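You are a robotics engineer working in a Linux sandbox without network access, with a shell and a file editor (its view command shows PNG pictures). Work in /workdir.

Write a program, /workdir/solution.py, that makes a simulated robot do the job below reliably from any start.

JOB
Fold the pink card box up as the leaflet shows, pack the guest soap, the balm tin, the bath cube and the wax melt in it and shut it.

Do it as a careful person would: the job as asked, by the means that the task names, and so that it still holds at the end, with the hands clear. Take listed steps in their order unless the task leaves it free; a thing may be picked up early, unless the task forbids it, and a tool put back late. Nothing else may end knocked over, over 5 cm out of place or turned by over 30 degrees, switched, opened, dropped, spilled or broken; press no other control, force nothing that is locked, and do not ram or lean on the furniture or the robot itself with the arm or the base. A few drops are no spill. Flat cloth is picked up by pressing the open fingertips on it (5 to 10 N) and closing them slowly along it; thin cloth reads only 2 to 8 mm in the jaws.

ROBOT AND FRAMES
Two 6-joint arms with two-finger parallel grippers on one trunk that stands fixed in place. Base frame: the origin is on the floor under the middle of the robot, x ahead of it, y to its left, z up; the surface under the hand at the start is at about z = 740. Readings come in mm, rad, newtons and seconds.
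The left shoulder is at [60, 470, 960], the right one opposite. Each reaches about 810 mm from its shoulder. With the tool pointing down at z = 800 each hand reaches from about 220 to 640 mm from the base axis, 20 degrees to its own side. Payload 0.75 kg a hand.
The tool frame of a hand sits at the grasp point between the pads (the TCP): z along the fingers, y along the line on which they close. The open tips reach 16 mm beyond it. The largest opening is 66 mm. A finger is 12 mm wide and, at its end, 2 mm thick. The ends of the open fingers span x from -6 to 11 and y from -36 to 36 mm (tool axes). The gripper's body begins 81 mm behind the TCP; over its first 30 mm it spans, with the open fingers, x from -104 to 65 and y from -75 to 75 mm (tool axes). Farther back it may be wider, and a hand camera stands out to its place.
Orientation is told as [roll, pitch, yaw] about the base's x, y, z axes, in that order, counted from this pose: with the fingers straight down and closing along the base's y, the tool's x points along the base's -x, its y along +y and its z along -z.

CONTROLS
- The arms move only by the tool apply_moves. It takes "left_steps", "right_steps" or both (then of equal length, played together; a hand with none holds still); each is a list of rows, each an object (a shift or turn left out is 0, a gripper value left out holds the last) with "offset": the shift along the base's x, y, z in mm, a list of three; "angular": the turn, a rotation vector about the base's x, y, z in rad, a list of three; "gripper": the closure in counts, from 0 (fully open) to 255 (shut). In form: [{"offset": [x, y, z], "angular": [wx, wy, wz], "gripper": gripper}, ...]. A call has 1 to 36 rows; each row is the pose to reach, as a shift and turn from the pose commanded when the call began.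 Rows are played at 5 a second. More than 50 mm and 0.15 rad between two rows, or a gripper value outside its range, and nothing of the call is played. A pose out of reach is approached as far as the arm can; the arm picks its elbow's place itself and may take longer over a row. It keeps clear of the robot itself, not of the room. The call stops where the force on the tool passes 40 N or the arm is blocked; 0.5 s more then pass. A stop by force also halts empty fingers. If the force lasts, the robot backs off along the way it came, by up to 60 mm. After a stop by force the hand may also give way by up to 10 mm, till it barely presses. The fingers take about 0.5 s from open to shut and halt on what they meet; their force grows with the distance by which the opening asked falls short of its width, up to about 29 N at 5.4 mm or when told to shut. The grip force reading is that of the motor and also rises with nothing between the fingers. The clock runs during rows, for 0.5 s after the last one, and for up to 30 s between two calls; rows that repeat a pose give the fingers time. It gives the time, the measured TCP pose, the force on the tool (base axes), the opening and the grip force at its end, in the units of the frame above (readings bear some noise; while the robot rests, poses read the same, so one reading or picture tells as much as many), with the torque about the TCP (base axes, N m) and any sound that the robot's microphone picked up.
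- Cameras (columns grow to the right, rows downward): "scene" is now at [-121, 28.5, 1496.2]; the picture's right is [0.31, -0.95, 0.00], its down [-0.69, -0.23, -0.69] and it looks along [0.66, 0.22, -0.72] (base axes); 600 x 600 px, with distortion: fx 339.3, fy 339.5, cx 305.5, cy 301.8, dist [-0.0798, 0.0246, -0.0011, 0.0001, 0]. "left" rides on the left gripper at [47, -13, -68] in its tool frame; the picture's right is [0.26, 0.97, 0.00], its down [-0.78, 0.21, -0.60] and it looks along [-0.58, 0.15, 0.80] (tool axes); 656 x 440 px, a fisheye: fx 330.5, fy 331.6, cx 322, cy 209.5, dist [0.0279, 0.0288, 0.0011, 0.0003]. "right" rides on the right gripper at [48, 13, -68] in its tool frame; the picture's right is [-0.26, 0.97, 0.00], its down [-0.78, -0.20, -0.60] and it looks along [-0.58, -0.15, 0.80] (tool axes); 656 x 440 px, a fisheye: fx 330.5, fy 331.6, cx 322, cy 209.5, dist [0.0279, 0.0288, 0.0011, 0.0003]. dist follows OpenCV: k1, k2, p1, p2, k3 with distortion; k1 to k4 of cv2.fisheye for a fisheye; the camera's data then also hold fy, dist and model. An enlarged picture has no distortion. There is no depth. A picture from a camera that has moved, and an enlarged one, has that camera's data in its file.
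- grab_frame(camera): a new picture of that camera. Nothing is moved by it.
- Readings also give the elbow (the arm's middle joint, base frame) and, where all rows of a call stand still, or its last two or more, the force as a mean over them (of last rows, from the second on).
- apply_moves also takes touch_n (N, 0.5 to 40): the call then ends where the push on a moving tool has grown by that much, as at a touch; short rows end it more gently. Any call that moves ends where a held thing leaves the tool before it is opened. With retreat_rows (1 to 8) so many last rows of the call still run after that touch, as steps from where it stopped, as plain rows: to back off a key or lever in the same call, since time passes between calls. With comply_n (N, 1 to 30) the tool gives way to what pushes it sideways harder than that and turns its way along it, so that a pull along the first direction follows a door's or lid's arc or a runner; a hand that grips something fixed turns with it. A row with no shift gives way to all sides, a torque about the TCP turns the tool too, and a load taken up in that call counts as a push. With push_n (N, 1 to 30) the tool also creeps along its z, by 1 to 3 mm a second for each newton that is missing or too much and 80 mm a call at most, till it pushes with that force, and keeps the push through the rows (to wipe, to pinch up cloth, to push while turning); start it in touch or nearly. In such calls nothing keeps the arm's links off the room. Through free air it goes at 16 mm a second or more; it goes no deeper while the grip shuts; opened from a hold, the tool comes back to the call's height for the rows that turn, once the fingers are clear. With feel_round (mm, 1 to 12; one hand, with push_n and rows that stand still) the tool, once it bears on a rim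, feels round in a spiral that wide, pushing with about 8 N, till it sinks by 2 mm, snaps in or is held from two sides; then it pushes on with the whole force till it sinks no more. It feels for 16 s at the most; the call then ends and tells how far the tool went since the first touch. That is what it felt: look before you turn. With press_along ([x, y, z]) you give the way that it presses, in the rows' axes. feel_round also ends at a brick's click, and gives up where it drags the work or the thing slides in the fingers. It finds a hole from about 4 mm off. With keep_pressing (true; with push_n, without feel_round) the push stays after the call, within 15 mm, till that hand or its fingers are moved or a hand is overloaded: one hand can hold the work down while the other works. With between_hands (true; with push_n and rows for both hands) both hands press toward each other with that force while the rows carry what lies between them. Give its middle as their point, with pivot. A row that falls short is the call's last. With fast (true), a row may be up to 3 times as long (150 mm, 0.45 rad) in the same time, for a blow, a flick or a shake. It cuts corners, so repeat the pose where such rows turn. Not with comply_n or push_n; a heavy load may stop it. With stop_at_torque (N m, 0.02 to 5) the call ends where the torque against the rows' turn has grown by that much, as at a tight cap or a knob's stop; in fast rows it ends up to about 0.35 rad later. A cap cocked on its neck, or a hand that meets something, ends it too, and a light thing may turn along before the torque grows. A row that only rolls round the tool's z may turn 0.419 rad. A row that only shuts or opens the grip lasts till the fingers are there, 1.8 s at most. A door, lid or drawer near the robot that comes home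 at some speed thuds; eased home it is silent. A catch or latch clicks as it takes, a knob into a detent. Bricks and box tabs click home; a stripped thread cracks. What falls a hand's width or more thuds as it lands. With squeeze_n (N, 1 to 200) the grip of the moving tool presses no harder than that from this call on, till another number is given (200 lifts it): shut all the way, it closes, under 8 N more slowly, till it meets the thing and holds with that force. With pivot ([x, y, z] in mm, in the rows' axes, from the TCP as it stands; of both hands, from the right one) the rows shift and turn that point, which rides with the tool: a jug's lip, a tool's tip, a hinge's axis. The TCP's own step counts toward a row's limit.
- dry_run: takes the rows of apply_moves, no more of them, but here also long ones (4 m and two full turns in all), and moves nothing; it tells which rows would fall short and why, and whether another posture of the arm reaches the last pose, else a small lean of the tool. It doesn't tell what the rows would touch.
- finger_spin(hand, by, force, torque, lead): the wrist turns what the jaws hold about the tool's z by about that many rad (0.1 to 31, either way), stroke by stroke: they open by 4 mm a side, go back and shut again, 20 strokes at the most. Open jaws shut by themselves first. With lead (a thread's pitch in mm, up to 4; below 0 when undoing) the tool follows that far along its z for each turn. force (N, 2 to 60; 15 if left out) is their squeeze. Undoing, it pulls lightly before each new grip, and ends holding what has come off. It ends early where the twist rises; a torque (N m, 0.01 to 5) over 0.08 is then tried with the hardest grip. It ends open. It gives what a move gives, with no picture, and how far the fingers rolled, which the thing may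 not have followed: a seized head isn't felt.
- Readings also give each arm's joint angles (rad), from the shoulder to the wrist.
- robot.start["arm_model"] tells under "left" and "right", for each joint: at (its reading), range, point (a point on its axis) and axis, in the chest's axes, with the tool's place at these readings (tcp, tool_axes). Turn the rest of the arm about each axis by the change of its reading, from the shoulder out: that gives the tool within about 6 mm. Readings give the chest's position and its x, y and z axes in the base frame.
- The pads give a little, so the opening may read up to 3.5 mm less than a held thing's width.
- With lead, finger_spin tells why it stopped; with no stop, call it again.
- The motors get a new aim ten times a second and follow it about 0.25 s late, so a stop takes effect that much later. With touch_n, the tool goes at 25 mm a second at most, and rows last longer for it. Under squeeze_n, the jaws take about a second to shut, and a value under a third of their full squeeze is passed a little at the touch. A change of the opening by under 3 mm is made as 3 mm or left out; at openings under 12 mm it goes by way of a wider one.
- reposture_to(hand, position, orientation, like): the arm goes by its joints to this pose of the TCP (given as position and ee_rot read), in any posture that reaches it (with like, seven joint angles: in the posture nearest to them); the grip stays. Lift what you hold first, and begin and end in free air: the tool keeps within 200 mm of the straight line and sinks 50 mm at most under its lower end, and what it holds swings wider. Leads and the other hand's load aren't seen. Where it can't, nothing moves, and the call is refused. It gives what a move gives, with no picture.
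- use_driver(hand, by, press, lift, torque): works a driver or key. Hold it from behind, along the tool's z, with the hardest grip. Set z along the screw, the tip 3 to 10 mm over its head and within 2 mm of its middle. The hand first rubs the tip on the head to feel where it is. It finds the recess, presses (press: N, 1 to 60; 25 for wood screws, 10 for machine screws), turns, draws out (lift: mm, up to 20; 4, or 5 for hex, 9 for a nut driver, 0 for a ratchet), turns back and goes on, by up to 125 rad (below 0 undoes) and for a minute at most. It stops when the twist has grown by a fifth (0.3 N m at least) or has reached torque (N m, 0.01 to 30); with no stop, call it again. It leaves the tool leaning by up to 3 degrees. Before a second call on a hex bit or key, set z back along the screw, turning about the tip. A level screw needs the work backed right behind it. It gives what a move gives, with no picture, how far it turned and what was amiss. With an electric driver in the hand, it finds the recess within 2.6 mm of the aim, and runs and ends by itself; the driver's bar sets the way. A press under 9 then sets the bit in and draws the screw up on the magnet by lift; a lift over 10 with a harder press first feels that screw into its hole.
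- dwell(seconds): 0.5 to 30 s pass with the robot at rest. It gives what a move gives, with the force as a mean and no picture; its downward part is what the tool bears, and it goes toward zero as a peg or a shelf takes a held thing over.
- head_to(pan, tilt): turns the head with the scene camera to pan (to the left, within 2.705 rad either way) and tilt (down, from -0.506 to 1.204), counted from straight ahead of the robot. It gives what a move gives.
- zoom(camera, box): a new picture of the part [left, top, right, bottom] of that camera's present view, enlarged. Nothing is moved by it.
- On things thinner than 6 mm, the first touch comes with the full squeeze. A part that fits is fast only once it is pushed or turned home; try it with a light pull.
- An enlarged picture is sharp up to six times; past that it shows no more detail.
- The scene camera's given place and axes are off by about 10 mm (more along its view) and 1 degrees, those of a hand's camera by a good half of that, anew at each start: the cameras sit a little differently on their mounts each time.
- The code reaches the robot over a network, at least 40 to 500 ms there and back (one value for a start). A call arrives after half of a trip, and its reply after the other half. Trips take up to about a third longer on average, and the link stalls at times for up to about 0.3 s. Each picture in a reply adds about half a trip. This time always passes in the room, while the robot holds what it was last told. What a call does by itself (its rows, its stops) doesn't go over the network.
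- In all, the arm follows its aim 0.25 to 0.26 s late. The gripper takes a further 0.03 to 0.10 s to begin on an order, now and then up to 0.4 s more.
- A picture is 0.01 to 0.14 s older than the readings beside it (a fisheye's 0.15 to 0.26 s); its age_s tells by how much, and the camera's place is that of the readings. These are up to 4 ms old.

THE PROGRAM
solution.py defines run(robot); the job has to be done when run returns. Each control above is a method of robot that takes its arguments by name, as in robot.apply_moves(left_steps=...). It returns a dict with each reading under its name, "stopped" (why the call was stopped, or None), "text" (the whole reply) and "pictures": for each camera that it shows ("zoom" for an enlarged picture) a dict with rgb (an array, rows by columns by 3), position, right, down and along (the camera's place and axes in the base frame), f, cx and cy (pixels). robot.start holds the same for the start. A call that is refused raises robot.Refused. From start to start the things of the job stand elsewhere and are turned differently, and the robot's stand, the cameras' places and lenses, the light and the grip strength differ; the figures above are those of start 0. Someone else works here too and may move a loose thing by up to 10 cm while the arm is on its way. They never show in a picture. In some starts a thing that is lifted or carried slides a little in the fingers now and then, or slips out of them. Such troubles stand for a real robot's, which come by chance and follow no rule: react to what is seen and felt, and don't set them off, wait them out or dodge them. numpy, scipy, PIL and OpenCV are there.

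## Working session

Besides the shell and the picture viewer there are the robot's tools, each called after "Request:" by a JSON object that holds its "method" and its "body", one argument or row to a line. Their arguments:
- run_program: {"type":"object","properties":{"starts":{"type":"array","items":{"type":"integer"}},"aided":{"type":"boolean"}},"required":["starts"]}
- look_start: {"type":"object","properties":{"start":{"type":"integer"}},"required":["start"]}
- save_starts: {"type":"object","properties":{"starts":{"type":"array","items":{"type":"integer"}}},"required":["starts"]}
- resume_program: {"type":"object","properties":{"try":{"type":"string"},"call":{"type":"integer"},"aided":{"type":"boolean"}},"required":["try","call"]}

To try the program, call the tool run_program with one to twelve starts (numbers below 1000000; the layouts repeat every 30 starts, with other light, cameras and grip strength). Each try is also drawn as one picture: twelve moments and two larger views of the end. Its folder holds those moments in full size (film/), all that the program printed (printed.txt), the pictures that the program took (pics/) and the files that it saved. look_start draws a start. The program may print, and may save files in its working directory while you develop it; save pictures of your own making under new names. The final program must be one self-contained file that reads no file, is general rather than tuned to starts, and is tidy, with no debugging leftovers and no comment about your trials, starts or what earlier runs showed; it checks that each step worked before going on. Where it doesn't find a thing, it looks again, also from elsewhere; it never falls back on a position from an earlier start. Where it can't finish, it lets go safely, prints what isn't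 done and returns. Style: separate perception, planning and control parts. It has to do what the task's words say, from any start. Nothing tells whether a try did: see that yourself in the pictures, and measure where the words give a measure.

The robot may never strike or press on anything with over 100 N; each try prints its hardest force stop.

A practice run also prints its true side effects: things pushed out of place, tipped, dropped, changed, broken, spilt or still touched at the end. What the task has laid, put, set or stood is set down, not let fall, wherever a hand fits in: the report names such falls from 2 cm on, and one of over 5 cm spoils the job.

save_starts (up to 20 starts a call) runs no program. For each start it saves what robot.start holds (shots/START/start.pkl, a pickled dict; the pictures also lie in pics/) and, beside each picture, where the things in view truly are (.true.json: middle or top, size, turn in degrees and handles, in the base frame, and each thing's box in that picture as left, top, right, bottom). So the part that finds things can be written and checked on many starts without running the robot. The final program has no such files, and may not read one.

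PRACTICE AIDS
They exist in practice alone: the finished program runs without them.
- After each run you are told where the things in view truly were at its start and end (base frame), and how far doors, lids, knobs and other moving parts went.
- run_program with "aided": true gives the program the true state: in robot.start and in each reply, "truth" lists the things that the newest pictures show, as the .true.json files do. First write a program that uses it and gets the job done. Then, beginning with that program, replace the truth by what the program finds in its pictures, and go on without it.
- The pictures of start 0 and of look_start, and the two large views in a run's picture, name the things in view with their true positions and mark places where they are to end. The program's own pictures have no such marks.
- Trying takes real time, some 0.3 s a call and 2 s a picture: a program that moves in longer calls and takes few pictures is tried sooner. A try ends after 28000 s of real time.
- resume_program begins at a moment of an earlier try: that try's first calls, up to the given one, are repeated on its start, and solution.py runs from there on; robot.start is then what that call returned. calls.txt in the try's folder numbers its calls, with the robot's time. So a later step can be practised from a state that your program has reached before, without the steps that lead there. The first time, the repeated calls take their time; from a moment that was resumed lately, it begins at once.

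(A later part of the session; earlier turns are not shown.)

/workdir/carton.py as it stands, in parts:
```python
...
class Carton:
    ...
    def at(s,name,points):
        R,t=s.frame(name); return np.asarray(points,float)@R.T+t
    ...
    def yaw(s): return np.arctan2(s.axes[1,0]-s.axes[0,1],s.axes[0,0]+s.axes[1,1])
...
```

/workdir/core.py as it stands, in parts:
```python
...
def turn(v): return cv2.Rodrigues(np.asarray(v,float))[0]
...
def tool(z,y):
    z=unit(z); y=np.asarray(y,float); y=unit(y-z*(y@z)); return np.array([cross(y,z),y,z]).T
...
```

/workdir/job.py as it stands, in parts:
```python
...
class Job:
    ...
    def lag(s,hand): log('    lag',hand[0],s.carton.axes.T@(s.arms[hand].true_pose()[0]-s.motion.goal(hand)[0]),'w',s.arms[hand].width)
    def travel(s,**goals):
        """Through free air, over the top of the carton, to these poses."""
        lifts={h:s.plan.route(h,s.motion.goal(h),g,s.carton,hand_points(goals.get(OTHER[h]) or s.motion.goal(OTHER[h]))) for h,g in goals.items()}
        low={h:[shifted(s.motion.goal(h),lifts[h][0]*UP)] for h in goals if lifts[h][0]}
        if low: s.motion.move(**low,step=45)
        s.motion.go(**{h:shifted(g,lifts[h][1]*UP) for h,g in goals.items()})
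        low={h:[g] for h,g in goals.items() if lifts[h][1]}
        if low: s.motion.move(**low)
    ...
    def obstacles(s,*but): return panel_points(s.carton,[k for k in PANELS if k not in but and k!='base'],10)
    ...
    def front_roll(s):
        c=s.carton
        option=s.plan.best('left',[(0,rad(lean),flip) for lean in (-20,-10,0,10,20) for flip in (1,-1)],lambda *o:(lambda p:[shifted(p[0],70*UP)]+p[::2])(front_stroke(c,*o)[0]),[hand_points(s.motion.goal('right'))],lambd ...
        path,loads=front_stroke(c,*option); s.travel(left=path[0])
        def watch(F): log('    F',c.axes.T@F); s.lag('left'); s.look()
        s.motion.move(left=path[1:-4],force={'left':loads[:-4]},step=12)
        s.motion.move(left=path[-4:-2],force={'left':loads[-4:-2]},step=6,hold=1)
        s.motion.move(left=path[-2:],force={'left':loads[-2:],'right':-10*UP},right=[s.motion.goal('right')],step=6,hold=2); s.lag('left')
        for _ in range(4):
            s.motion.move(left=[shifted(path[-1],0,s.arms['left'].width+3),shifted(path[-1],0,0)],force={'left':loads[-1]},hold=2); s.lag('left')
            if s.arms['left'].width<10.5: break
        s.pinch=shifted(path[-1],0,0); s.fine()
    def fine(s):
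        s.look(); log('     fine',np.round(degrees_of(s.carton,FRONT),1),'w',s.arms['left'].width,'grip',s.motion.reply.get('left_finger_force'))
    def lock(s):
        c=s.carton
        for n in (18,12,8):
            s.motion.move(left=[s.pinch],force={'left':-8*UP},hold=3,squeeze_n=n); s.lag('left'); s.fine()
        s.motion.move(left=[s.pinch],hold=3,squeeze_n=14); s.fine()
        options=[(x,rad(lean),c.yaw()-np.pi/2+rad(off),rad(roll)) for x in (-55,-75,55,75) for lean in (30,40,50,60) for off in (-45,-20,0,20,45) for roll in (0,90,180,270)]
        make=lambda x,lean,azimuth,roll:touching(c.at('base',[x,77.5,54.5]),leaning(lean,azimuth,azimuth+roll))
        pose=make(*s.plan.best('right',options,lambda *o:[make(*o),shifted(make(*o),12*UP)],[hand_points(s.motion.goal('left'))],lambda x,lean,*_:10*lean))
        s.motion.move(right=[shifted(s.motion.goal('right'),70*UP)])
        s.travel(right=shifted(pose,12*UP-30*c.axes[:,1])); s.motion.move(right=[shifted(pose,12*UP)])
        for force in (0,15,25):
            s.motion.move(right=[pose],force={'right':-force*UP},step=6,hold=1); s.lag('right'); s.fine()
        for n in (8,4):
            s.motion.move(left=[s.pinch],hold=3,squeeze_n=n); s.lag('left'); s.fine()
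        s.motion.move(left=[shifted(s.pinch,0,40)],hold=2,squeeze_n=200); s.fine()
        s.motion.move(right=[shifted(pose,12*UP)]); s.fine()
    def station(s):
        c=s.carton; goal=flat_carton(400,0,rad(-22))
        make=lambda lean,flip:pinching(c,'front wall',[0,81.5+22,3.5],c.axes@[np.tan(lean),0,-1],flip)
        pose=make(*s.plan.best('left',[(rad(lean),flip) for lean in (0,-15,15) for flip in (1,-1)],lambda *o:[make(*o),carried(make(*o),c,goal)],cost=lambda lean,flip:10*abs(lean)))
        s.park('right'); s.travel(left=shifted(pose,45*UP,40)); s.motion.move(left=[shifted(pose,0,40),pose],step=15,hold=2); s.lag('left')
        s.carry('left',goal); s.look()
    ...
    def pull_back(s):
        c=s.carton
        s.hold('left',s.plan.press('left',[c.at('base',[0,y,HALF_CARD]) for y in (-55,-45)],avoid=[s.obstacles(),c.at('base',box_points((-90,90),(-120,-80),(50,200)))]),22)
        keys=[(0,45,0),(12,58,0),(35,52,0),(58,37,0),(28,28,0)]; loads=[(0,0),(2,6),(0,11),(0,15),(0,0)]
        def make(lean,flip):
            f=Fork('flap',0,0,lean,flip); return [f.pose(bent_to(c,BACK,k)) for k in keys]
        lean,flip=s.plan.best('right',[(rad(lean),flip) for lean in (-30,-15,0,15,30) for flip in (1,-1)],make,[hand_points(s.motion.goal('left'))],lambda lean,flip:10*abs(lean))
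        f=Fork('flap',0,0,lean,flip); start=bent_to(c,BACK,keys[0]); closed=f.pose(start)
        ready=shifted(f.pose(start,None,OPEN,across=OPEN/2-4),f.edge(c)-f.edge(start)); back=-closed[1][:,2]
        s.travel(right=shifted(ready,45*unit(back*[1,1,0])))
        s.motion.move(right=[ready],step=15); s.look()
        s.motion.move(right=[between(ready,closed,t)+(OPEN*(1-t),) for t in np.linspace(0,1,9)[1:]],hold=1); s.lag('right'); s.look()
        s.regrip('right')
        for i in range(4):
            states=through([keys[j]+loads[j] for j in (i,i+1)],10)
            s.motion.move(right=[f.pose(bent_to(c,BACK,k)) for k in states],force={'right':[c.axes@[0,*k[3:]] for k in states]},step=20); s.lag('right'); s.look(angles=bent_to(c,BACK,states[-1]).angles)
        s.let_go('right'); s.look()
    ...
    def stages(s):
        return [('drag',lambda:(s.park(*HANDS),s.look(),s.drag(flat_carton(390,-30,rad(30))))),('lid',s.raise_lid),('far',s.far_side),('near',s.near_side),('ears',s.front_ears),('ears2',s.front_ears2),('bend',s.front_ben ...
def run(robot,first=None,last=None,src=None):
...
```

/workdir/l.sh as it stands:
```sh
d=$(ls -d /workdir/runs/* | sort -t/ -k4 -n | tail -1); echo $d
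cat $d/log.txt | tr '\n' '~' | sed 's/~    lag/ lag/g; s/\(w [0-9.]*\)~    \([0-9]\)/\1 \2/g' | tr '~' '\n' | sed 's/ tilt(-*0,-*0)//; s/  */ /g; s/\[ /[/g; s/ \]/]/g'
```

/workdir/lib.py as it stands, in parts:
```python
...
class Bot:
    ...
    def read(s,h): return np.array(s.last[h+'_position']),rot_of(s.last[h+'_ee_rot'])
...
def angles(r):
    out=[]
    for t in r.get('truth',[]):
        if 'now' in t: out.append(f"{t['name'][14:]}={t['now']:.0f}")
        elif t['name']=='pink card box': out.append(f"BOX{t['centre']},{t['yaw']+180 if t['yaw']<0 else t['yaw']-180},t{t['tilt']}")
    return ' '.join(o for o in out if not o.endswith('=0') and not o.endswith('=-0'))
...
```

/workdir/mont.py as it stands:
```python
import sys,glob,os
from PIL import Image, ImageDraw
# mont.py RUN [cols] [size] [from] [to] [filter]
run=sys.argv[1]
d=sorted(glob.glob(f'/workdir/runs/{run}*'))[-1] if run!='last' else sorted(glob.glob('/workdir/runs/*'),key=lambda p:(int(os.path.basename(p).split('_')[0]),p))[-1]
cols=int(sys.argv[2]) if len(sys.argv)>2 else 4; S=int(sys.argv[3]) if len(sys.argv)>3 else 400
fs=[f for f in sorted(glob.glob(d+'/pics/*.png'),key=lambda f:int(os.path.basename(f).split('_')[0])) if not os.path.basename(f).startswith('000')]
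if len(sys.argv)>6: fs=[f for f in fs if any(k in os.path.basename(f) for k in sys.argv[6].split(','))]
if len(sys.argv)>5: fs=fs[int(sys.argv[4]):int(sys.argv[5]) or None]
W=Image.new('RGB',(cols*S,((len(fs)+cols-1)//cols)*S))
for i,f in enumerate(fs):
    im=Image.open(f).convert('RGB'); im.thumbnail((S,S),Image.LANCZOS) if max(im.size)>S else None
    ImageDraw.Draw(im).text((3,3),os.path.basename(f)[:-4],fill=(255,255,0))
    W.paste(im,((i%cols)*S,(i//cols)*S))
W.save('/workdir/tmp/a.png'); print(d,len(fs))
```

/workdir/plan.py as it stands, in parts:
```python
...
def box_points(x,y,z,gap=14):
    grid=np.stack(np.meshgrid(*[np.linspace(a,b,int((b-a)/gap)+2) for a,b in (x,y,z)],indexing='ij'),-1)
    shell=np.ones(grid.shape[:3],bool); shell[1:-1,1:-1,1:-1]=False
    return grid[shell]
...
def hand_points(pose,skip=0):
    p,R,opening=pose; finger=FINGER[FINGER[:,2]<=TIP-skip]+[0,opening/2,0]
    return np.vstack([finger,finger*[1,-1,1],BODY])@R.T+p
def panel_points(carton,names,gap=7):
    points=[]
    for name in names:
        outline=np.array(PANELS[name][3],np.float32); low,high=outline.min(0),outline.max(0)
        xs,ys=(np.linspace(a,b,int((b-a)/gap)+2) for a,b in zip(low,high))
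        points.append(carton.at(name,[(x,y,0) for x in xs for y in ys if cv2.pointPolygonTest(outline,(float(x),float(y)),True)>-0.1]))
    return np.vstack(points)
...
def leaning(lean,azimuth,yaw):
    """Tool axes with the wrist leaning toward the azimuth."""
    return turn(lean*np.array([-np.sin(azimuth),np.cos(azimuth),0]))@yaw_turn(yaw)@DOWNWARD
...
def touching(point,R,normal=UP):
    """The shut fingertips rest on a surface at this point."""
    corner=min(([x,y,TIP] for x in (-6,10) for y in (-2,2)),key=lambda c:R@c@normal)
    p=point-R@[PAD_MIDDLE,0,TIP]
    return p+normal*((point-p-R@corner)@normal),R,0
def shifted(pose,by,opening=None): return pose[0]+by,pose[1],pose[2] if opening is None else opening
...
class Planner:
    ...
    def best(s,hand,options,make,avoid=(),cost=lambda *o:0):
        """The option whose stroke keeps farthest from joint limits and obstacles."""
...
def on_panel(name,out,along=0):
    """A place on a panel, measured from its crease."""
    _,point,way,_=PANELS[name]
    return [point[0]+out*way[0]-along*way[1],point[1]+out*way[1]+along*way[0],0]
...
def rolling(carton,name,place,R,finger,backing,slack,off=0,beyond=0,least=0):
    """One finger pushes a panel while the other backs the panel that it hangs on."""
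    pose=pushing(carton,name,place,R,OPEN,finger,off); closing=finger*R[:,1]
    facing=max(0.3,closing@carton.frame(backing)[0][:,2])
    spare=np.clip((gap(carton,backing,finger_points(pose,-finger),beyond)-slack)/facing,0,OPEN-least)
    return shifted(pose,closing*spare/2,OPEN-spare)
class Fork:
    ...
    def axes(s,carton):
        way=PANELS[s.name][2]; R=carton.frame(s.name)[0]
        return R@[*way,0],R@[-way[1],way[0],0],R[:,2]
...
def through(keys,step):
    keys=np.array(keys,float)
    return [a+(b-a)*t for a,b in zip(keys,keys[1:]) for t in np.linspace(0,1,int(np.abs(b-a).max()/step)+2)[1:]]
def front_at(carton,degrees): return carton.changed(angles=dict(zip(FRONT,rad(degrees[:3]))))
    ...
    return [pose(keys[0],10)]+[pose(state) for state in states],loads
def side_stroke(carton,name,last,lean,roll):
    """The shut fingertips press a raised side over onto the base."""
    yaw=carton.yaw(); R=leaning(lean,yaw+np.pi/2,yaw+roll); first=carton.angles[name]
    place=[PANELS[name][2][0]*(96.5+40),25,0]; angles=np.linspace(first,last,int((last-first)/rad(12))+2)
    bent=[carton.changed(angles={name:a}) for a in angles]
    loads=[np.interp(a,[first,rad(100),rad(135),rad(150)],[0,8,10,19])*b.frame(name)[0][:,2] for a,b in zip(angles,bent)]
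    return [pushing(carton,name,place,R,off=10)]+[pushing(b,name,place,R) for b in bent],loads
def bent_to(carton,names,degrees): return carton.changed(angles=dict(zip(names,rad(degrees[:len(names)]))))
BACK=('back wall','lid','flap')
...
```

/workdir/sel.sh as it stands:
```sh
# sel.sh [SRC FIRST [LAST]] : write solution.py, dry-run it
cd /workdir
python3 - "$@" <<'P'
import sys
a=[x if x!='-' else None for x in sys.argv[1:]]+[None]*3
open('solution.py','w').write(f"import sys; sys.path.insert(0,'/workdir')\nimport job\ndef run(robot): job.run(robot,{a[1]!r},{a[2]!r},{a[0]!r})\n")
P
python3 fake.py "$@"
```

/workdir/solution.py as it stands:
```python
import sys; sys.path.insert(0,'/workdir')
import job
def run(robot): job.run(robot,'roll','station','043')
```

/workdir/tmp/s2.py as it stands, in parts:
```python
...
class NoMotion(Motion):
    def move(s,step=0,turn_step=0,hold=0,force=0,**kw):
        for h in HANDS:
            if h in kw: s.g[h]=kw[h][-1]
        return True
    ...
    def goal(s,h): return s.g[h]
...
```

View /workdir/tmp/a.png

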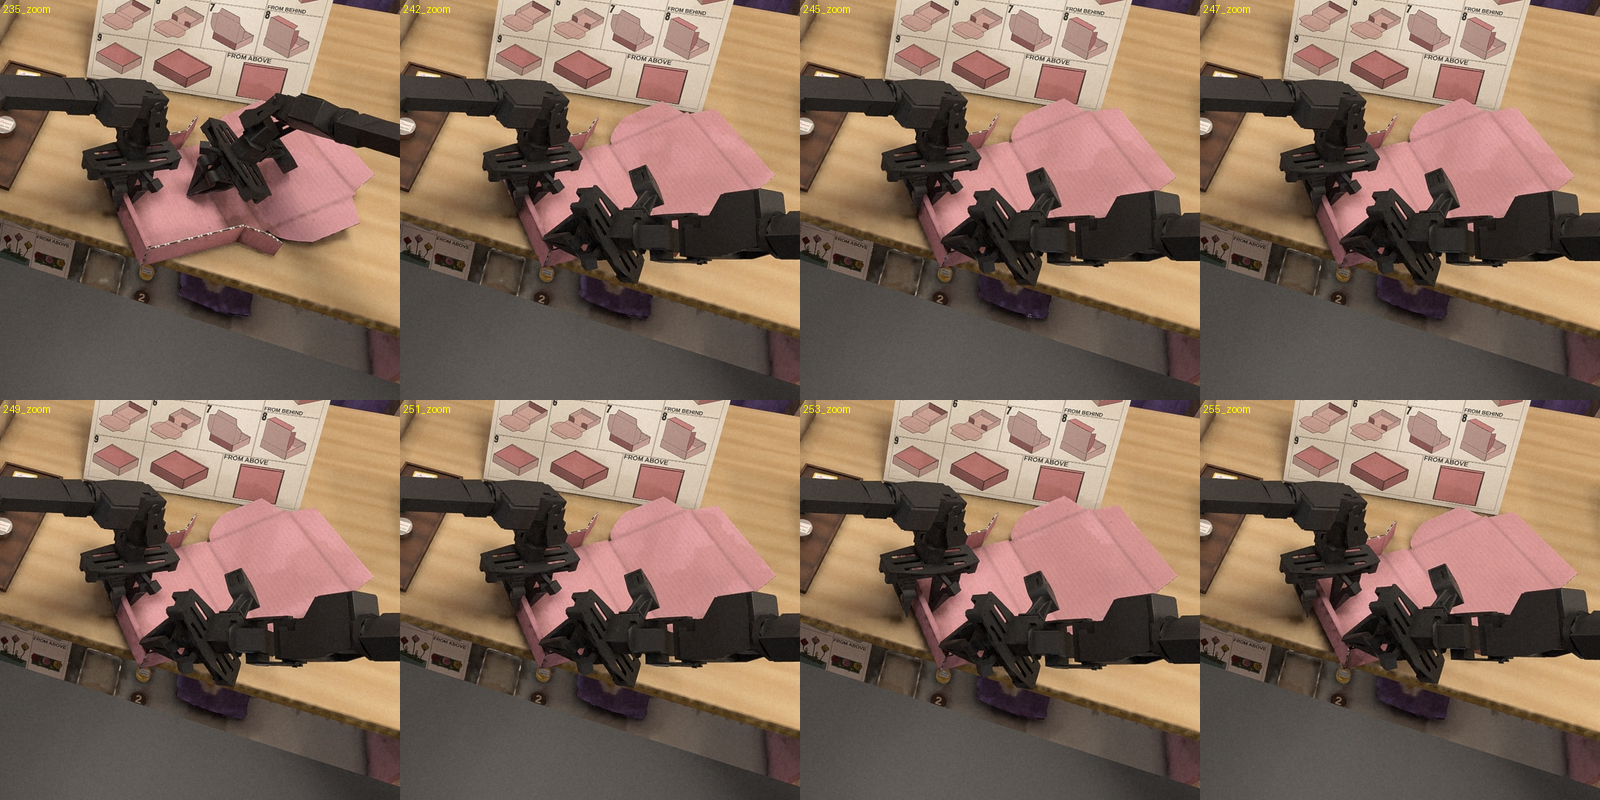

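```bash
cd /workdir; python3 - <<'P'
s=open('job.py').read()
a=s.index("    def lock(s):")
b=s.index("    def station(s):")
s=s[:a]+'''    def lock(s):
        c=s.carton
        for n in (18,12,7,4):
            s.motion.move(left=[s.pinch],force={'left':-8*UP},hold=1,squeeze_n=n); s.lag('left')
        s.fine()
        s.motion.move(left=[shifted(s.pinch,0,40)]*2+[shifted(s.pinch,60*UP,40)],hold=0,squeeze_n=200); s.fine()
        pose=touching(c.at('base',[0,77,53.5]),tool(-UP,s.pinch[1][:,1]))
        s.motion.move(left=[shifted(pose,15*UP)]*2)
        for force in (0,15,25):
            s.motion.move(left=[pose],force={'left':-force*UP},step=6,hold=1); s.lag('left'); s.fine()
        s.motion.move(left=[shifted(pose,15*UP)]); s.fine()
'''+s[b:]
open('job.py','w').write(s)
P
sh sel.sh 043 roll push
```

```text
== roll at call 181
  plan left [0.0, -0.17, 1.0] margin 15
== lock at call 191
== station at call 207
  plan left [0.0, 1.0] margin -43
  !! route left (150, 0) -20
  !! room left -0.08 [ 54.6  33.3 128.1 179.8  46.3  85.6]
fake doneTraceback (most recent call last):
  File "/workdir/fake.py", line 31, in <module>
    try: job.run(f,a[1],a[2],a[0])
         ~~~~~~~^^^^^^^^^^^^^^^^^^
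  File "/workdir/job.py", line 237, in run
    f()
    ~^^
  File "/workdir/job.py", line 164, in station
    s.park('right'); s.travel(left=shifted(pose,45*UP,40)); s.motion.move(left=[shifted(pose,0,40),pose],step=15,hold=2); s.lag('left')
                     ~~~~~~~~^^^^^^^^^^^^^^^^^^^^^^^^^^^^^
  File "/workdir/job.py", line 18, in travel
    s.motion.go(**{h:shifted(g,lifts[h][1]*UP) for h,g in goals.items()})
    ~~~~~~~~~~~^^^^^^^^^^^^^^^^^^^^^^^^^^^^^^^^^^^^^^^^^^^^^^^^^^^^^^^^^^
  File "/workdir/core.py", line 114, in go
    ends={h:s.joints(h,g) for h,g in goals.items()}
            ~~~~~~~~^^^^^
  File "/workdir/core.py", line 110, in joints
    if room<0: raise Unreachable(h)
               ^^^^^^^^^^^^^^^^^^^^
core.Unreachable: left
```

```bash
cd /workdir; python3 - <<'P'
s=open('job.py').read()
s=s.replace("s.pinch=shifted(path[-1],0,0); s.fine()","s.pinch=shifted(path[-1],0,0); s.carton=front_at(c,(90,80,100)); s.fine()")
open('job.py','w').write(s)
P
sh sel.sh 043 roll push
```

```text
== roll at call 181
  plan left [0.0, -0.17, 1.0] margin 15
== lock at call 191
== station at call 207
  plan left [0.0, 1.0] margin 30
== backears at call 214
  plan right [0.0, 0.0, -1.0] margin 5
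  plan right [0.17, 0.7, 1.0] margin 26
== pull at call 230
  plan left [1.0, 0.52, 1.05, 0.0] margin 9
  plan right [0.0, 1.0] margin 30
== push at call 254
fake done
```

Request:
{"method": "resume_program", "body": {
  "try": "043_start0",
  "call": 181,
  "aided": true
}}

```text
start 0: the program ran to its end; ended at 444 s after 65 calls; force stops 0; side effects: treat box is still touched; picture: runs/052_start0/film.png
truly, at the start (base frame, mm): pink card box middle [493.0, -20.0, 741.0], turned -171.0 degrees; guest soap middle [393.0, 302.0, 757.0], turned -89.0 degrees; pink card box inside top [493.0, -22.0, 743.0], turned -171.0 degrees; balm tin middle [460.0, 276.0, 755.0], turned -93.0 degrees; bath cube middle [528.0, 303.0, 758.0], turned -100.0 degrees; wax melt middle [594.0, 279.0, 755.0], turned -87.0 degrees; pink card box right side middle [372.0, -40.0, 741.0], turned to 0.0 degrees (shut 90.0, open 0.0); pink card box right front ear middle [355.0, 67.0, 741.0], turned to -0.0 degrees (shut 90.0, open 0.0); pink card box right back ear middle [390.0, -145.0, 741.0], turned to 0.0 degrees (shut 90.0, open 0.0); pink card box front wall middle [476.0, 86.0, 741.0], turned to -0.0 degrees (shut 90.0, open 0.0); pink card box back wall middle [510.0, -126.0, 741.0], turned to -0.0 degrees (shut 90.0, open 0.0); pink card box wall top middle [471.0, 114.0, 741.0], turned to -0.0 degrees (shut 90.0, open 0.0); treat tray middle [492.0, 281.0, 745.0], turned -93.0 degrees; pink card box inner wall middle [467.0, 142.0, 741.0], turned to -0.0 degrees (shut 90.0, open 0.0); pink card box right lid wing middle [417.0, -248.0, 741.0], turned to 0.0 degrees (shut 90.0, open 0.0); pink card box lid middle [527.0, -227.0, 741.0], turned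 to 0.0 degrees (shut 90.0, open 0.0)
truly, at the end (base frame, mm): pink card box middle [399.0, -24.0, 741.0], turned 160.0 degrees; guest soap middle [393.0, 302.0, 757.0], turned -89.0 degrees; pink card box inside top [399.0, -26.0, 743.0], turned 160.0 degrees; balm tin middle [460.0, 276.0, 755.0], turned -93.0 degrees; bath cube middle [528.0, 303.0, 758.0], turned -100.0 degrees; wax melt middle [594.0, 279.0, 755.0], turned -87.0 degrees; pink card box lid flap middle [318.0, -247.0, 900.0], turned to 1.2 degrees (shut 90.0, open 0.0); pink card box back wall middle [363.0, -122.0, 754.0], turned to 28.3 degrees (shut 90.0, open 0.0); pink card box right back ear middle [300.0, -80.0, 771.0], turned to 74.3 degrees (shut 90.0, open 0.0); pink card box left back ear middle [439.0, -131.0, 771.0], turned to 73.5 degrees (shut 90.0, open 0.0); pink card box right side middle [304.0, 10.0, 767.0], turned to 80.3 degrees (shut 90.0, open 0.0); pink card box left side middle [494.0, -59.0, 767.0], turned to 80.0 degrees (shut 90.0, open 0.0); pink card box lid middle [339.0, -189.0, 825.0], turned to 22.3 degrees (shut 90.0, open 0.0); pink card box left front ear middle [496.0, 30.0, 772.0], turned to 77.7 degrees (shut 90.0, open 0.0); pink card box right front ear middle [360.0, 80.0, 771.0], turned to 77.4 degrees (shut 90.0, open 0.0); pink card box front wall middle [436.0, 76.0, 747.0], turned to 12.9 degrees (shut 90.0, open 0.0)
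truly, parts that move: pink card box right side turns from 90 (shut) to 0 (open) degrees: 0 at the start, 0 to 90 on the way, 80.3 at the end; pink card box right front ear turns from 90 (shut) to 0 (open) degrees: -0 at the start, -0 to 90 on the way, 77.4 at the end; pink card box right back ear turns from 90 (shut) to 0 (open) degrees: 0 at the start, -39.2 to 132.5 on the way, 74.3 at the end; pink card box front wall turns from 90 (shut) to 0 (open) degrees: -0 at the start, -0 to 90.5 on the way, 12.9 at the end; pink card box back wall turns from 90 (shut) to 0 (open) degrees: -0 at the start, -1.9 to 74.8 on the way, 28.3 at the end; pink card box wall top turns from 90 (shut) to 0 (open) degrees: -0 at the start, -0 to 96.9 on the way, 51.6 at the end; pink card box inner wall turns from 90 (shut) to 0 (open) degrees: -0 at the start, -0 to 111.5 on the way, 64.1 at the end; pink card box right lid wing turns from 90 (shut) to 0 (open) degrees: 0 at the start, 0 to 0.1 on the way, 0.1 at the end
```

```bash
cd /workdir; sh l.sh; python3 mont.py last 5 320
```

```text
/workdir/runs/052_start0
== roll at call 181
 plan left [0.0, -0.17, 1.0] margin 15 lag l [0.8 3.2 -2.4] w 9.6 lag l [0.9 3.9 -0.9] w 9.6 188 (399,-27,1) th33.6 fw=90 wt=68 iw=112 fs=90 ffe=90 ns=90 nfe=90
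 fine [90.5 68.5 111.5] w 9.6 grip 28.5
== lock at call 188 lag l [0.9 3.8 -1.7] w 10.0 lag l [0.9 3.8 -1.7] w 10.0 lag l [0.9 3.8 -1.8] w 10.4 lag l [0.9 3.9 -2.] w 10.8 193 (400,-27,0) th33.6 wt=71 iw=109
 fine [90.5 70.8 109.2] w 10.8 grip 3.5
 195 (400,-27,0) th33.5 fw=90 wt=70
 fine [89.8 69.5 109.] w 39.6 grip 0.2 lag l [-1.6 -0.3 1.5] w 0.0 198 (400,-27,0) th33.5 
 fine [89.8 69.5 108.9] w 0.0 grip 20.6 lag l [-1.3 0.2 0.2] w 0.0 200 (400,-27,0) th33.5 
 fine [89.8 69.7 108.6] w 0.0 grip 19.9 lag l [-1.2 0.2 0.1] w 0.0 202 (400,-27,0) th33.5 
 fine [89.8 69.8 108.5] w 0.0 grip 20.0
 204 (400,-27,0) th33.5 
 fine [89.8 69.6 108.6] w 0.0 grip 20.4
== station at call 204
 plan left [0.0, 1.0] margin 30 lag l [-1.1 -8.7 16.1] w 6.0 211 (397,-24,1) th-20.0 tilt(-0,-1) fw=0 wt=60 iw=88 bw=-2 ffe=79 nfe=79
== backears at call 211
 plan right [0.0, 0.0, -1.0] margin 10 lag r [-0.3 0.1 0.3] w 2.0 217 (398,-25,1) th-19.9 tilt(0,-1) ns=86 nbe=74
 plan right [0.0, 0.0, 1.0] margin 30 lag r [1.5 -1.3 1.] w 2.0 224 (400,-24,1) th-20.2 tilt(-0,-1) wt=61 fs=87 fbe=74
== pull at call 226
 plan left [0.0, 0.66, 1.57, 4.71] margin 18
 plan right [0.0, 1.0] margin 30
 234 (400,-24,0) th-20.0 bw=0 lid=19 ffe=78 lag r [0.3 1. 0.5] w 2.0 236 (399,-24,0) th-19.9 tilt(0,0) bw=12 lid=32 flap=2 nfe=77 lag r [0.2 2.6 4.2] w 2.0 238 (399,-24,0) th-20.0 tilt(0,0) bw=27 lid=42 flap=0 fs=85 fbe=74 ns=85 lag r [0.3 2. 5.] w 2.0 240 (399,-24,0) th-20.0 tilt(0,0) bw=56 lid=28 flap=3 fs=80 fbe=81 ns=80 nbe=81 lag r [0.1 -1.7 -0.4] w 2.0 242 (399,-24,0) th-20.0 tilt(0,0) bw=75 lid=15 flap=5 fbe=86 nbe=86 lag r [0.4 1.3 -2.] w 2.0 244 (399,-24,0) th-20.1 tilt(0,0) bw=39 lid=14 flap=3 fbe=74 nbe=75
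 246 (399,-24,0) th-20.1 fw=13 bw=28 lid=22 flap=1 fbe=74
== push at call 246
/workdir/runs/052_start0 18
```

View /workdir/tmp/a.png

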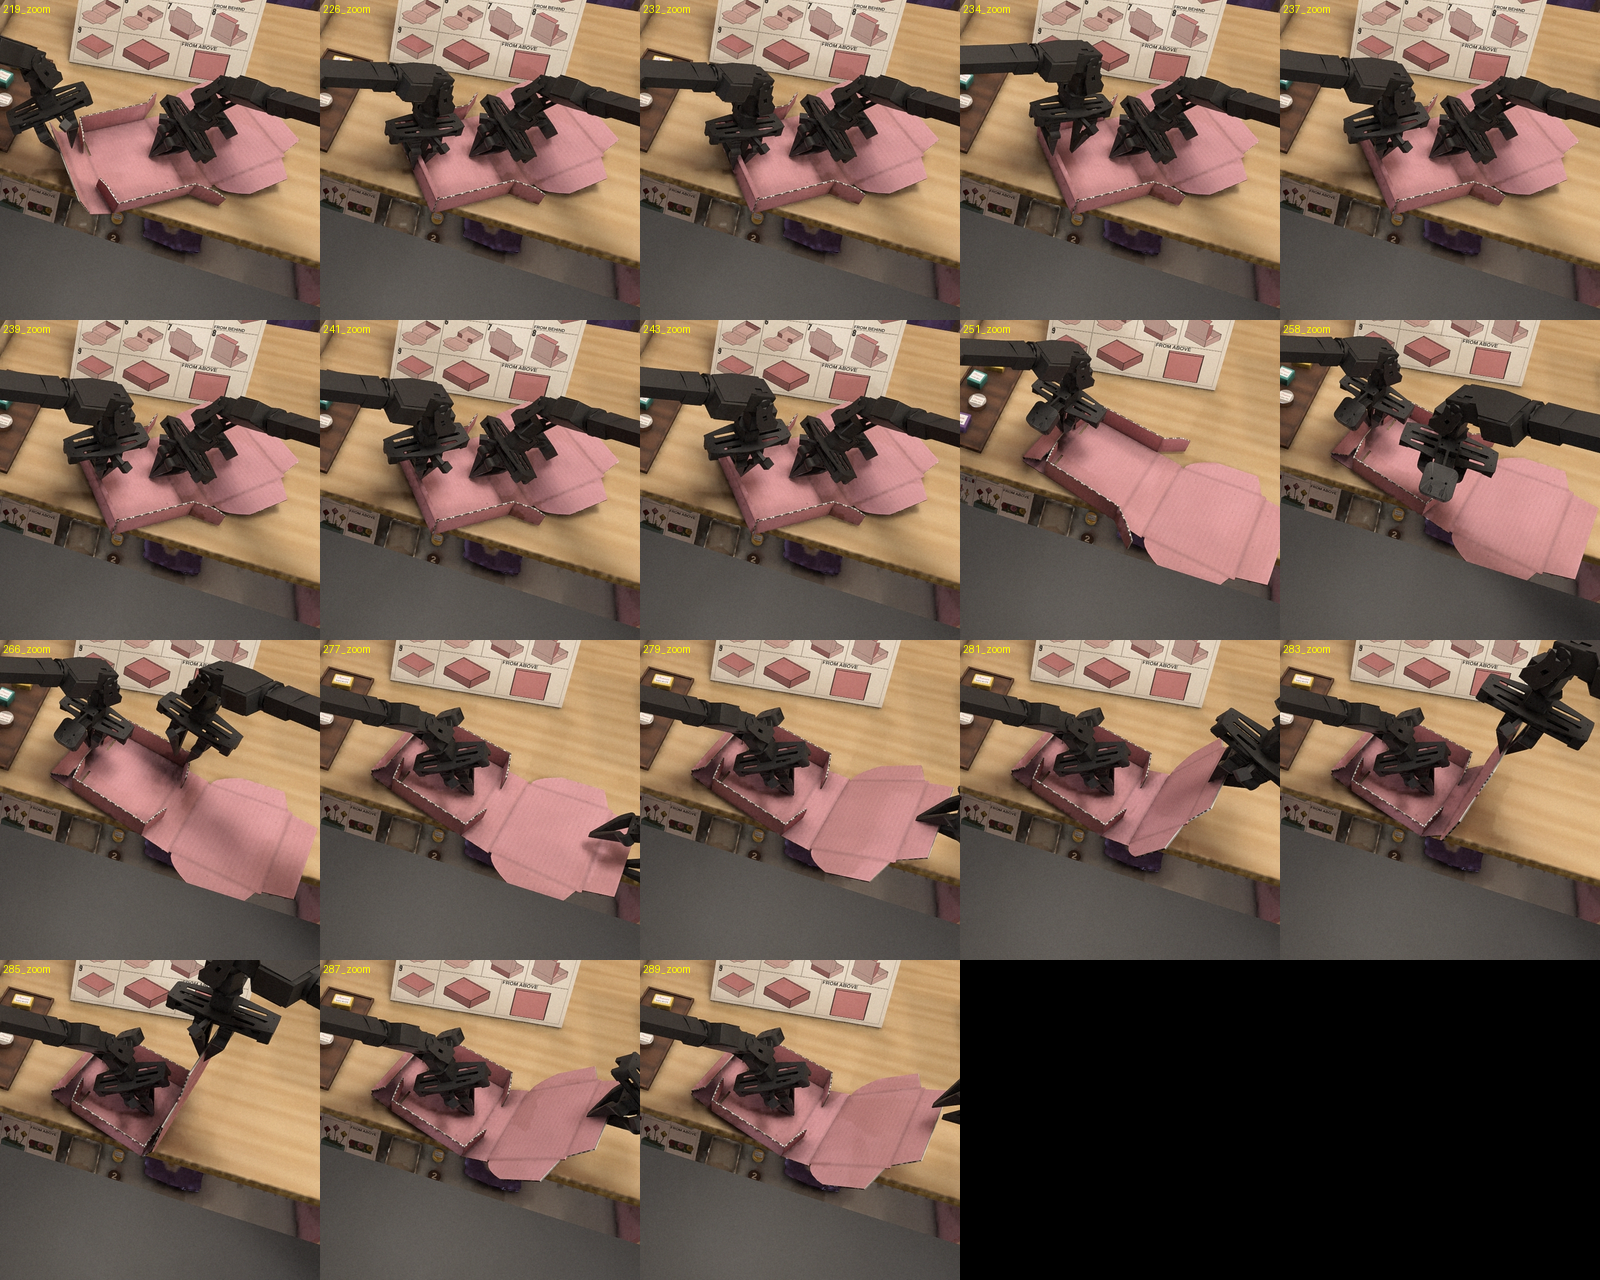

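```bash
cd /workdir; python3 - <<'P'
s=open('plan.py').read()
s=s.replace('''def side_stroke(''','''def seat_stroke(carton,along,lean,flip):
    """The pinch rolls over the wall's top, so that its inner finger draws the tabs down."""
    def pose(top,tilt):
        R=tool(carton.axes@[np.tan(lean),np.sin(tilt),-np.cos(tilt)],flip*carton.axes@[0,np.cos(tilt),np.sin(tilt)])
        return shifted(rolling(front_at(carton,(90,top,180-top)),'inner wall',on_panel('inner wall',42,along),R,-flip,'front wall',0,beyond=4),0,0)
    return [pose(top,rad(tilt)) for top,tilt in ((75,11),(80,14),(85,17),(90,20))]
def side_stroke(''')
open('plan.py','w').write(s)
s=open('job.py').read()
s=s.replace("s.pinch=shifted(path[-1],0,0); s.carton=","s.seat=seat_stroke(c,*option); s.carton=")
a=s.index("    def lock(s):")
b=s.index("    def station(s):")
s=s[:a]+'''    def lock(s):
        c=s.carton
        for pose in s.seat:
            s.motion.move(left=[pose],force={'left':-6*UP},hold=1); s.lag('left'); s.fine()
        pose=shifted(s.seat[-1],0,44)
        s.motion.move(left=[pose,pose,shifted(pose,60*UP)]); s.fine()
        pose=touching(c.at('base',[0,77,53.5]),tool(-UP,pose[1][:,1]))
        s.motion.move(left=[shifted(pose,15*UP)]*2)
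        for force in (0,25):
            s.motion.move(left=[pose],force={'left':-force*UP},step=6,hold=1); s.lag('left')
        s.motion.move(left=[shifted(pose,15*UP)]); s.fine()
        if s.carton.angles['wall top']<rad(78): raise SystemError('not locked')
'''+s[b:]
s=s.replace("keys=[(0,45,0),(12,58,0),(35,52,0),(58,37,0),(28,28,0)]; loads=[(0,0),(2,6),(0,11),(0,15),(0,0)]","keys=[(0,45,0),(12,58,0),(45,42,0),(89,17,0),(45,22,0)]; loads=[(0,0),(2,6),(0,11),(3,15),(0,0)]")
s=s.replace("for y in (-55,-45)],avoid=[s.obstacles(),c.at('base',box_points((-90,90),(-120,-80),(50,200)))]),22)","for y in (-45,-35)],avoid=[s.obstacles(),panel_points(bent_to(c,BACK,(90,20,0)),['lid'],12)]),20)")
open('job.py','w').write(s)
P
sh sel.sh 043 roll wing2
```

```text
== roll at call 181
  plan left [0.0, -0.17, 1.0] margin 15
== lock at call 191
  !! room left 0.09 [51.2 65.  39.9  9.9 93.6 81. ]
  !! room left -0.0 [ 51.3  69.9  30.6   9.8 100.9  82.2]
fake doneTraceback (most recent call last):
  File "/workdir/fake.py", line 31, in <module>
    try: job.run(f,a[1],a[2],a[0])
         ~~~~~~~^^^^^^^^^^^^^^^^^^
  File "/workdir/job.py", line 238, in run
    f()
    ~^^
  File "/workdir/job.py", line 152, in lock
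    s.motion.move(left=[pose],force={'left':-6*UP},hold=1); s.lag('left'); s.fine()
    ~~~~~~~~~~~~~^^^^^^^^^^^^^^^^^^^^^^^^^^^^^^^^^^^^^^^^^
  File "/workdir/core.py", line 129, in move
    track[h]+=[(s.joints(h,between(prev[h],W[h],t)),prev[h][2]+(W[h][2]-prev[h][2])*t,before+(load-before)*t) for t in np.arange(1,k+1)/k]; prev[h]=W[h]
                ~~~~~~~~^^^^^^^^^^^^^^^^^^^^^^^^^^^
  File "/workdir/core.py", line 110, in joints
    if room<0: raise Unreachable(h)
               ^^^^^^^^^^^^^^^^^^^^
core.Unreachable: left
```

```bash
cd /workdir; python3 - <<'P'
s=open('plan.py').read()
a=s.index("def seat_stroke"); b=s.index("def side_stroke(")
s=s[:a]+s[b:]
open('plan.py','w').write(s)
s=open('job.py').read()
s=s.replace("s.seat=seat_stroke(c,*option); s.carton=","s.pinch=shifted(path[-1],1.5*c.axes[:,1],0); s.carton=")
a=s.index("    def lock(s):")
b=s.index("    def station(s):")
s=s[:a]+'''    def clicked(s): return 'click' in s.motion.reply['text']
    def lock(s):
        c=s.carton; done=False
        s.motion.move(left=[s.pinch],force={'left':-8*UP},hold=1,squeeze_n=9)
        s.motion.move(left=[shifted(s.pinch,-3*UP)],force={'left':-22*UP},hold=3); done|=s.clicked(); s.lag('left'); s.fine()
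        if not done:
            p,R,_=shifted(s.pinch,-3*UP); pivot=c.at('base',[0,78,30])
            rock=lambda a:(pivot+turn(a*c.axes[:,1])@(p-pivot),turn(a*c.axes[:,1])@R,0)
            s.motion.move(left=[rock(rad(a)) for a in (-8,8,0)],force={'left':-16*UP},turn_step=.07,hold=1); done|=s.clicked(); s.lag('left'); s.fine()
        if not done:
            options=[(x,rad(lean),c.yaw()-np.pi/2+rad(off),rad(roll)) for x in (-42,50) for lean in (30,40,50,60) for off in (-45,-20,0,20,45) for roll in (0,90,180,270)]
            make=lambda x,lean,azimuth,roll:touching(c.at('base',[x,77.5,54]),leaning(lean,azimuth,azimuth+roll))
            pose=make(*s.plan.best('right',options,lambda *o:[make(*o),shifted(make(*o),12*UP)],[hand_points(s.motion.goal('left'))],lambda x,lean,*_:10*lean))
            s.motion.move(right=[shifted(s.motion.goal('right'),70*UP)])
            s.travel(right=shifted(pose,20*UP-30*c.axes[:,1])); s.motion.move(right=[shifted(pose,12*UP)])
            for force in (0,15,25):
                s.motion.move(right=[pose],force={'right':-force*UP},step=6,hold=1); s.lag('right'); s.fine()
            s.motion.move(left=[shifted(s.pinch,0,40)],hold=2,squeeze_n=200); s.fine()
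            s.motion.move(right=[shifted(pose,30*UP-10*c.axes[:,1])])
        pose=shifted(s.pinch,0,40)
        s.motion.move(left=[pose,pose,shifted(pose,60*UP)],squeeze_n=200); s.fine()
        if s.carton.angles['wall top']<rad(78): raise SystemError('not locked')
'''+s[b:]
open('job.py','w').write(s)
P
sh sel.sh 043 roll wing2
```

```text
== roll at call 181
  plan left [0.0, -0.17, 1.0] margin 15
== lock at call 191
  plan right [-42.0, 0.52, -1.77, 1.57] margin -2
== station at call 212
  plan left [0.0, 1.0] margin 30
== backears at call 219
  plan right [0.0, 0.0, -1.0] margin 5
  plan right [0.17, 0.7, 1.0] margin 26
== pull at call 235
  plan left [0.0, 0.35, 1.05, 1.57] margin -1
  !! room left 0.07 [  50.6   59.2   48.5   21.7   66.9 -170.9]
  !! room left 0.07 [  50.6   60.    48.5   21.8   66.1 -171.2]
  !! room left 0.06 [  50.6   60.9   48.5   22.    65.3 -171.5]
  !! room left 0.06 [  50.6   61.7   48.5   22.1   64.6 -171.8]
  !! room left 0.06 [  50.6   61.7   48.5   22.1   64.6 -171.8]
  plan right [-0.52, -1.0] margin 17
== push at call 258
  plan right [0.0, -1.0] margin -0
  !! route right (30, 150) -11
== wing1 at call 268
  plan right [0.44, -1.0] margin -0
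  plan right [0.0, 1.0] margin 30
== wing2 at call 297
fake done
```

```bash
cd /workdir; python3 - <<'P'
s=open('job.py').read()
s=s.replace("keys=[(0,45,0),(12,58,0),(45,42,0),(89,17,0),(45,22,0)]; loads=[(0,0),(2,6),(0,11),(3,15),(0,0)]","keys=[(0,45,0),(12,58,0),(35,45,0),(74,17,0),(22,70,0),(32,34,0)]; loads=[(0,0),(2,6),(0,10),(1,13),(1,-4),(0,0)]")
s=s.replace("for y in (-45,-35)],avoid=[s.obstacles(),panel_points(bent_to(c,BACK,(90,20,0)),['lid'],12)]),20)","for y in (-50,-40,-30)],avoid=[s.obstacles(),panel_points(bent_to(c,BACK,(75,17,0)),['lid'],12)]),20)")
s=s.replace("        for i in range(4):\n            states=through([keys[j]","        for i in range(5):\n            states=through([keys[j]")
s=s.replace("('push',s.push_back),","")
open('job.py','w').write(s)
P
sh sel.sh 043 roll wing2
```

```text
== roll at call 181
  plan left [0.0, -0.17, 1.0] margin 15
== lock at call 191
  plan right [-42.0, 0.52, -1.77, 1.57] margin -2
== station at call 212
  plan left [0.0, 1.0] margin 30
== backears at call 219
  plan right [0.0, 0.0, -1.0] margin 5
  plan right [0.17, 0.7, 1.0] margin 26
== pull at call 235
  plan left [2.0, 0.35, 1.57, 0.0] margin 27
  plan right [0.0, 1.0] margin 30
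== wing1 at call 262
  plan right [0.44, -1.0] margin 30
  plan right [0.26, 1.0] margin 30
== wing2 at call 289
fake done
```

```bash
cd /workdir; sed -i 's/for x in (-42,50) for lean in (30,40,50,60)/for x in (-55,55) for lean in (30,40,50,60)/' job.py; sh sel.sh 043 roll wing2 | head -5
```

```text
== roll at call 181
  plan left [0.0, -0.17, 1.0] margin 15
== lock at call 191
  plan right [-55.0, 1.05, -1.77, 0.0] margin 8
== station at call 212
```

Request:
{"method": "resume_program", "body": {
  "try": "043_start0",
  "call": 181,
  "aided": true
}}

```text
start 0: the program ran to its end; ended at 480 s after 83 calls; force stops 1, the hardest at 52 N; side effects: none; picture: runs/053_start0/film.png
truly, at the start (base frame, mm): pink card box middle [493.0, -20.0, 741.0], turned -171.0 degrees; guest soap middle [393.0, 302.0, 757.0], turned -89.0 degrees; pink card box inside top [493.0, -22.0, 743.0], turned -171.0 degrees; balm tin middle [460.0, 276.0, 755.0], turned -93.0 degrees; bath cube middle [528.0, 303.0, 758.0], turned -100.0 degrees; wax melt middle [594.0, 279.0, 755.0], turned -87.0 degrees; pink card box right side middle [372.0, -40.0, 741.0], turned to 0.0 degrees (shut 90.0, open 0.0); pink card box right front ear middle [355.0, 67.0, 741.0], turned to -0.0 degrees (shut 90.0, open 0.0); pink card box right back ear middle [390.0, -145.0, 741.0], turned to 0.0 degrees (shut 90.0, open 0.0); pink card box front wall middle [476.0, 86.0, 741.0], turned to -0.0 degrees (shut 90.0, open 0.0); pink card box back wall middle [510.0, -126.0, 741.0], turned to -0.0 degrees (shut 90.0, open 0.0); pink card box wall top middle [471.0, 114.0, 741.0], turned to -0.0 degrees (shut 90.0, open 0.0); treat tray middle [492.0, 281.0, 745.0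], turned -93.0 degrees; pink card box inner wall middle [467.0, 142.0, 741.0], turned to -0.0 degrees (shut 90.0, open 0.0); pink card box right lid wing middle [417.0, -248.0, 741.0], turned to 0.0 degrees (shut 90.0, open 0.0); pink card box lid middle [527.0, -227.0, 741.0], turned to 0.0 degrees (shut 90.0, open 0.0)
truly, at the end (base frame, mm): pink card box middle [407.0, 2.0, 741.0], turned 157.0 degrees; guest soap middle [393.0, 302.0, 757.0], turned -89.0 degrees; pink card box inside top [406.0, 1.0, 743.0], turned 157.0 degrees; balm tin middle [460.0, 276.0, 755.0], turned -93.0 degrees; bath cube middle [528.0, 303.0, 758.0], turned -100.0 degrees; wax melt middle [594.0, 279.0, 755.0], turned -87.0 degrees; pink card box right lid wing middle [227.0, -136.0, 792.0], turned to 0.1 degrees (shut 90.0, open 0.0); pink card box back wall middle [365.0, -97.0, 744.0], turned to 4.7 degrees (shut 90.0, open 0.0); pink card box right back ear middle [309.0, -50.0, 768.0], turned to 74.1 degrees (shut 90.0, open 0.0); pink card box left back ear middle [437.0, -105.0, 768.0], turned to 71.8 degrees (shut 90.0, open 0.0); pink card box right side middle [317.0, 40.0, 767.0], turned to 88.4 degrees (shut 90.0, open 0.0); pink card box left side middle [496.0, -35.0, 767.0], turned to 88.4 degrees (shut 90.0, open 0.0); pink card box inner wall middle [436.0, 71.0, 769.0], turned to 104.6 degrees (shut 90.0, open 0.0); pink card box front wall middle [438.0, 78.0, 767.0], turned to 89.7 degrees (shut 90.0, open 0.0); pink card box wall top middle [437.0, 75.0, 793.0], turned to 74.4 degrees (shut 90.0, open 0.0); pink card box lid flap middle [300.0, -250.0, 847.0], turned to 0.0 degrees (shut 90.0, open 0.0)
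truly, parts that move: pink card box right side turns from 90 (shut) to 0 (open) degrees: 0 at the start, 0 to 90.1 on the way, 88.4 at the end; pink card box right front ear turns from 90 (shut) to 0 (open) degrees: -0 at the start, -0 to 90 on the way, 89.9 at the end; pink card box right back ear turns from 90 (shut) to 0 (open) degrees: 0 at the start, -39.2 to 133.2 on the way, 74.1 at the end; pink card box front wall turns from 90 (shut) to 0 (open) degrees: -0 at the start, -0 to 90.5 on the way, 89.7 at the end; pink card box back wall turns from 90 (shut) to 0 (open) degrees: -0 at the start, -2.1 to 23 on the way, 4.7 at the end; pink card box wall top turns from 90 (shut) to 0 (open) degrees: -0 at the start, -0 to 97 on the way, 74.4 at the end; pink card box inner wall turns from 90 (shut) to 0 (open) degrees: -0 at the start, -0 to 111.7 on the way, 104.6 at the end; pink card box right lid wing turns from 90 (shut) to 0 (open) degrees: 0 at the start, 0 to 0.1 on the way, 0.1 at the end
```

```bash
cd /workdir; sh l.sh; python3 mont.py last 5 320 1 0
```

```text
/workdir/runs/053_start0
== roll at call 181
 plan left [0.0, -0.17, 1.0] margin 15 lag l [0.6 3.2 -2.1] w 9.6 lag l [0.8 3.8 -0.1] w 9.6 188 (399,-27,1) th33.5 tilt(-0,1) fw=90 wt=68 iw=112 fs=90 ffe=90 ns=90 nfe=90
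 fine [90.5 68.3 111.7] w 9.6 grip 29.4
== lock at call 188
 text: heard: click, click lag l [1.1 3. -5.1] w 10.4 191 (399,-27,0) th33.5 wt=80 iw=101
 fine [90.5 79.5 100.9] w 10.4 grip 8.0
 193 (399,-27,0) th33.5 fw=90 iw=100
 fine [89.5 79.1 99.9] w 39.6 grip 0.0
== station at call 193
 plan left [0.0, 1.0] margin 30 lag l [-1. 0.9 1.7] w 8.4 200 (401,-2,1) th-21.1 iw=101 bw=-1
== backears at call 200
 plan right [0.0, 0.0, -1.0] margin 5 lag r [0.2 0.2 -0.6] w 2.0 206 (401,-5,1) th-21.3 tilt(0,-1) ns=89 nbe=74
 plan right [0.17, 0.7, 1.0] margin 30 lag r [-2.6 -1.7 -1.5] w 2.4 213 (403,-4,2) th-21.5 tilt(-0,-1) bw=-2 fs=92 fbe=72
== pull at call 215
 plan left [2.0, 0.35, 1.57, 0.0] margin 27
 plan right [0.0, 1.0] margin 30
 224 (403,-4,0) th-21.6 iw=100 bw=0 lid=20 lag r [-0.2 1.2 -1.] w 2.0 226 (403,-4,0) th-21.6 tilt(0,0) bw=9 lid=35 fs=89 lag r [-1.1 0.9 -4.4] w 2.0 228 (402,-5,0) th-21.9 tilt(0,0) bw=15 lid=56 flap=0 fs=88 fbe=73 ns=88 lag r [1.7 -3.5 -6.5] w 2.0 230 (403,-6,6) th-21.4 tilt(0,-4) bw=16 lid=62 flap=-1 fbe=74 lag r [6. -6.1 -8.8] w 2.0 232 (405,-8,13) th-20.4 tilt(-0,-9) wt=75 iw=104 bw=20 lid=72 flap=-7 fbe=76 nbe=77 lag r [1.4 -0.6 -9.] w 2.0 234 (404,-6,0) th-21.8 tilt(0,0) wt=74 iw=105 flap=1 fbe=78 nbe=78 lag r [-0.7 -1.2 -11.6] w 2.0 236 (403,-6,0) th-22.3 tilt(0,0) bw=23 lid=44 flap=1 fbe=79 nbe=79
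 238 (403,-6,0) th-22.4 bw=3 fbe=72 nbe=74
== wing1 at call 238
 plan right [0.44, -1.0] margin -8
 text: right hand out of reach, approached as far as the arm can: row 1 (row 1: the arm would meet the robot's body; short by 11.0 mm and 0.017 rad)
 !! STOPPED None
 text: right hand out of reach, approached as far as the arm can: row 1 (row 1: the arm would meet the robot's body; short by 21.0 mm and 0.017 rad)
 !! STOPPED None lag r [-0.2 0.4 0.4] w 0.0 lag r [-0.2 0.4 0.4] w 0.0 245 (403,-6,0) th-22.4 lag r [-1.2 -1.9 -0.9] w 0.0 247 (403,-6,0) th-22.4 tilt(0,0) lid=29
 250 (403,-6,0) th-22.4 
 plan right [-0.26, 1.0] margin -44
 text: right hand out of reach, approached as far as the arm can: row 3 (row 3: the arm would meet the robot's body; short by 23.0 mm and 0.0 rad)
 !! STOPPED None
 text: right hand out of reach, approached as far as the arm can: row 1 (row 1: the arm would meet the robot's body; short by 15.0 mm and 0.0 rad)
 !! STOPPED None
 text: right hand out of reach, approached as far as the arm can: row 1 (row 1: the arm would meet the robot's body; short by 9.0 mm and 0.0 rad)
 !! STOPPED None lag r [0. 0. 0.] w 4.0 256 (403,-6,0) th-22.4 
 text: stopped in row 3 (right hand): the force on the tool passed its limit at 52 N (the readings are from after the stop) (hand on the robot's body); the commanded pose is now the measured one
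 !! STOPPED stopped in row 3 (right hand): the force on the tool passed its limit at 52 N (the readings are from after the stop) (hand on the robot's body); the commanded pose is now the measured one lag r [0. 0. 0.] w 38.4 258 (403,-6,0) th-22.4 lag r [-0.2 -2. -2.5] w 15.2 260 (405,-1,0) th-21.3 tilt(0,0) bw=2 lid=30 flap=-2 lag r [0.6 -1.8 -2.2] w 2.4 262 (405,-0,0) th-21.3 tilt(0,0) bw=4 lid=29 flap=-0
 text: right hand out of reach, approached as far as the arm can: row 8 (row 8: the arm would meet the robot's body; short by 6.0 mm and 0.0 rad)
 !! STOPPED None
 264 (407,2,0) th-22.8 
== wing2 at call 264
/workdir/runs/053_start0 22
```

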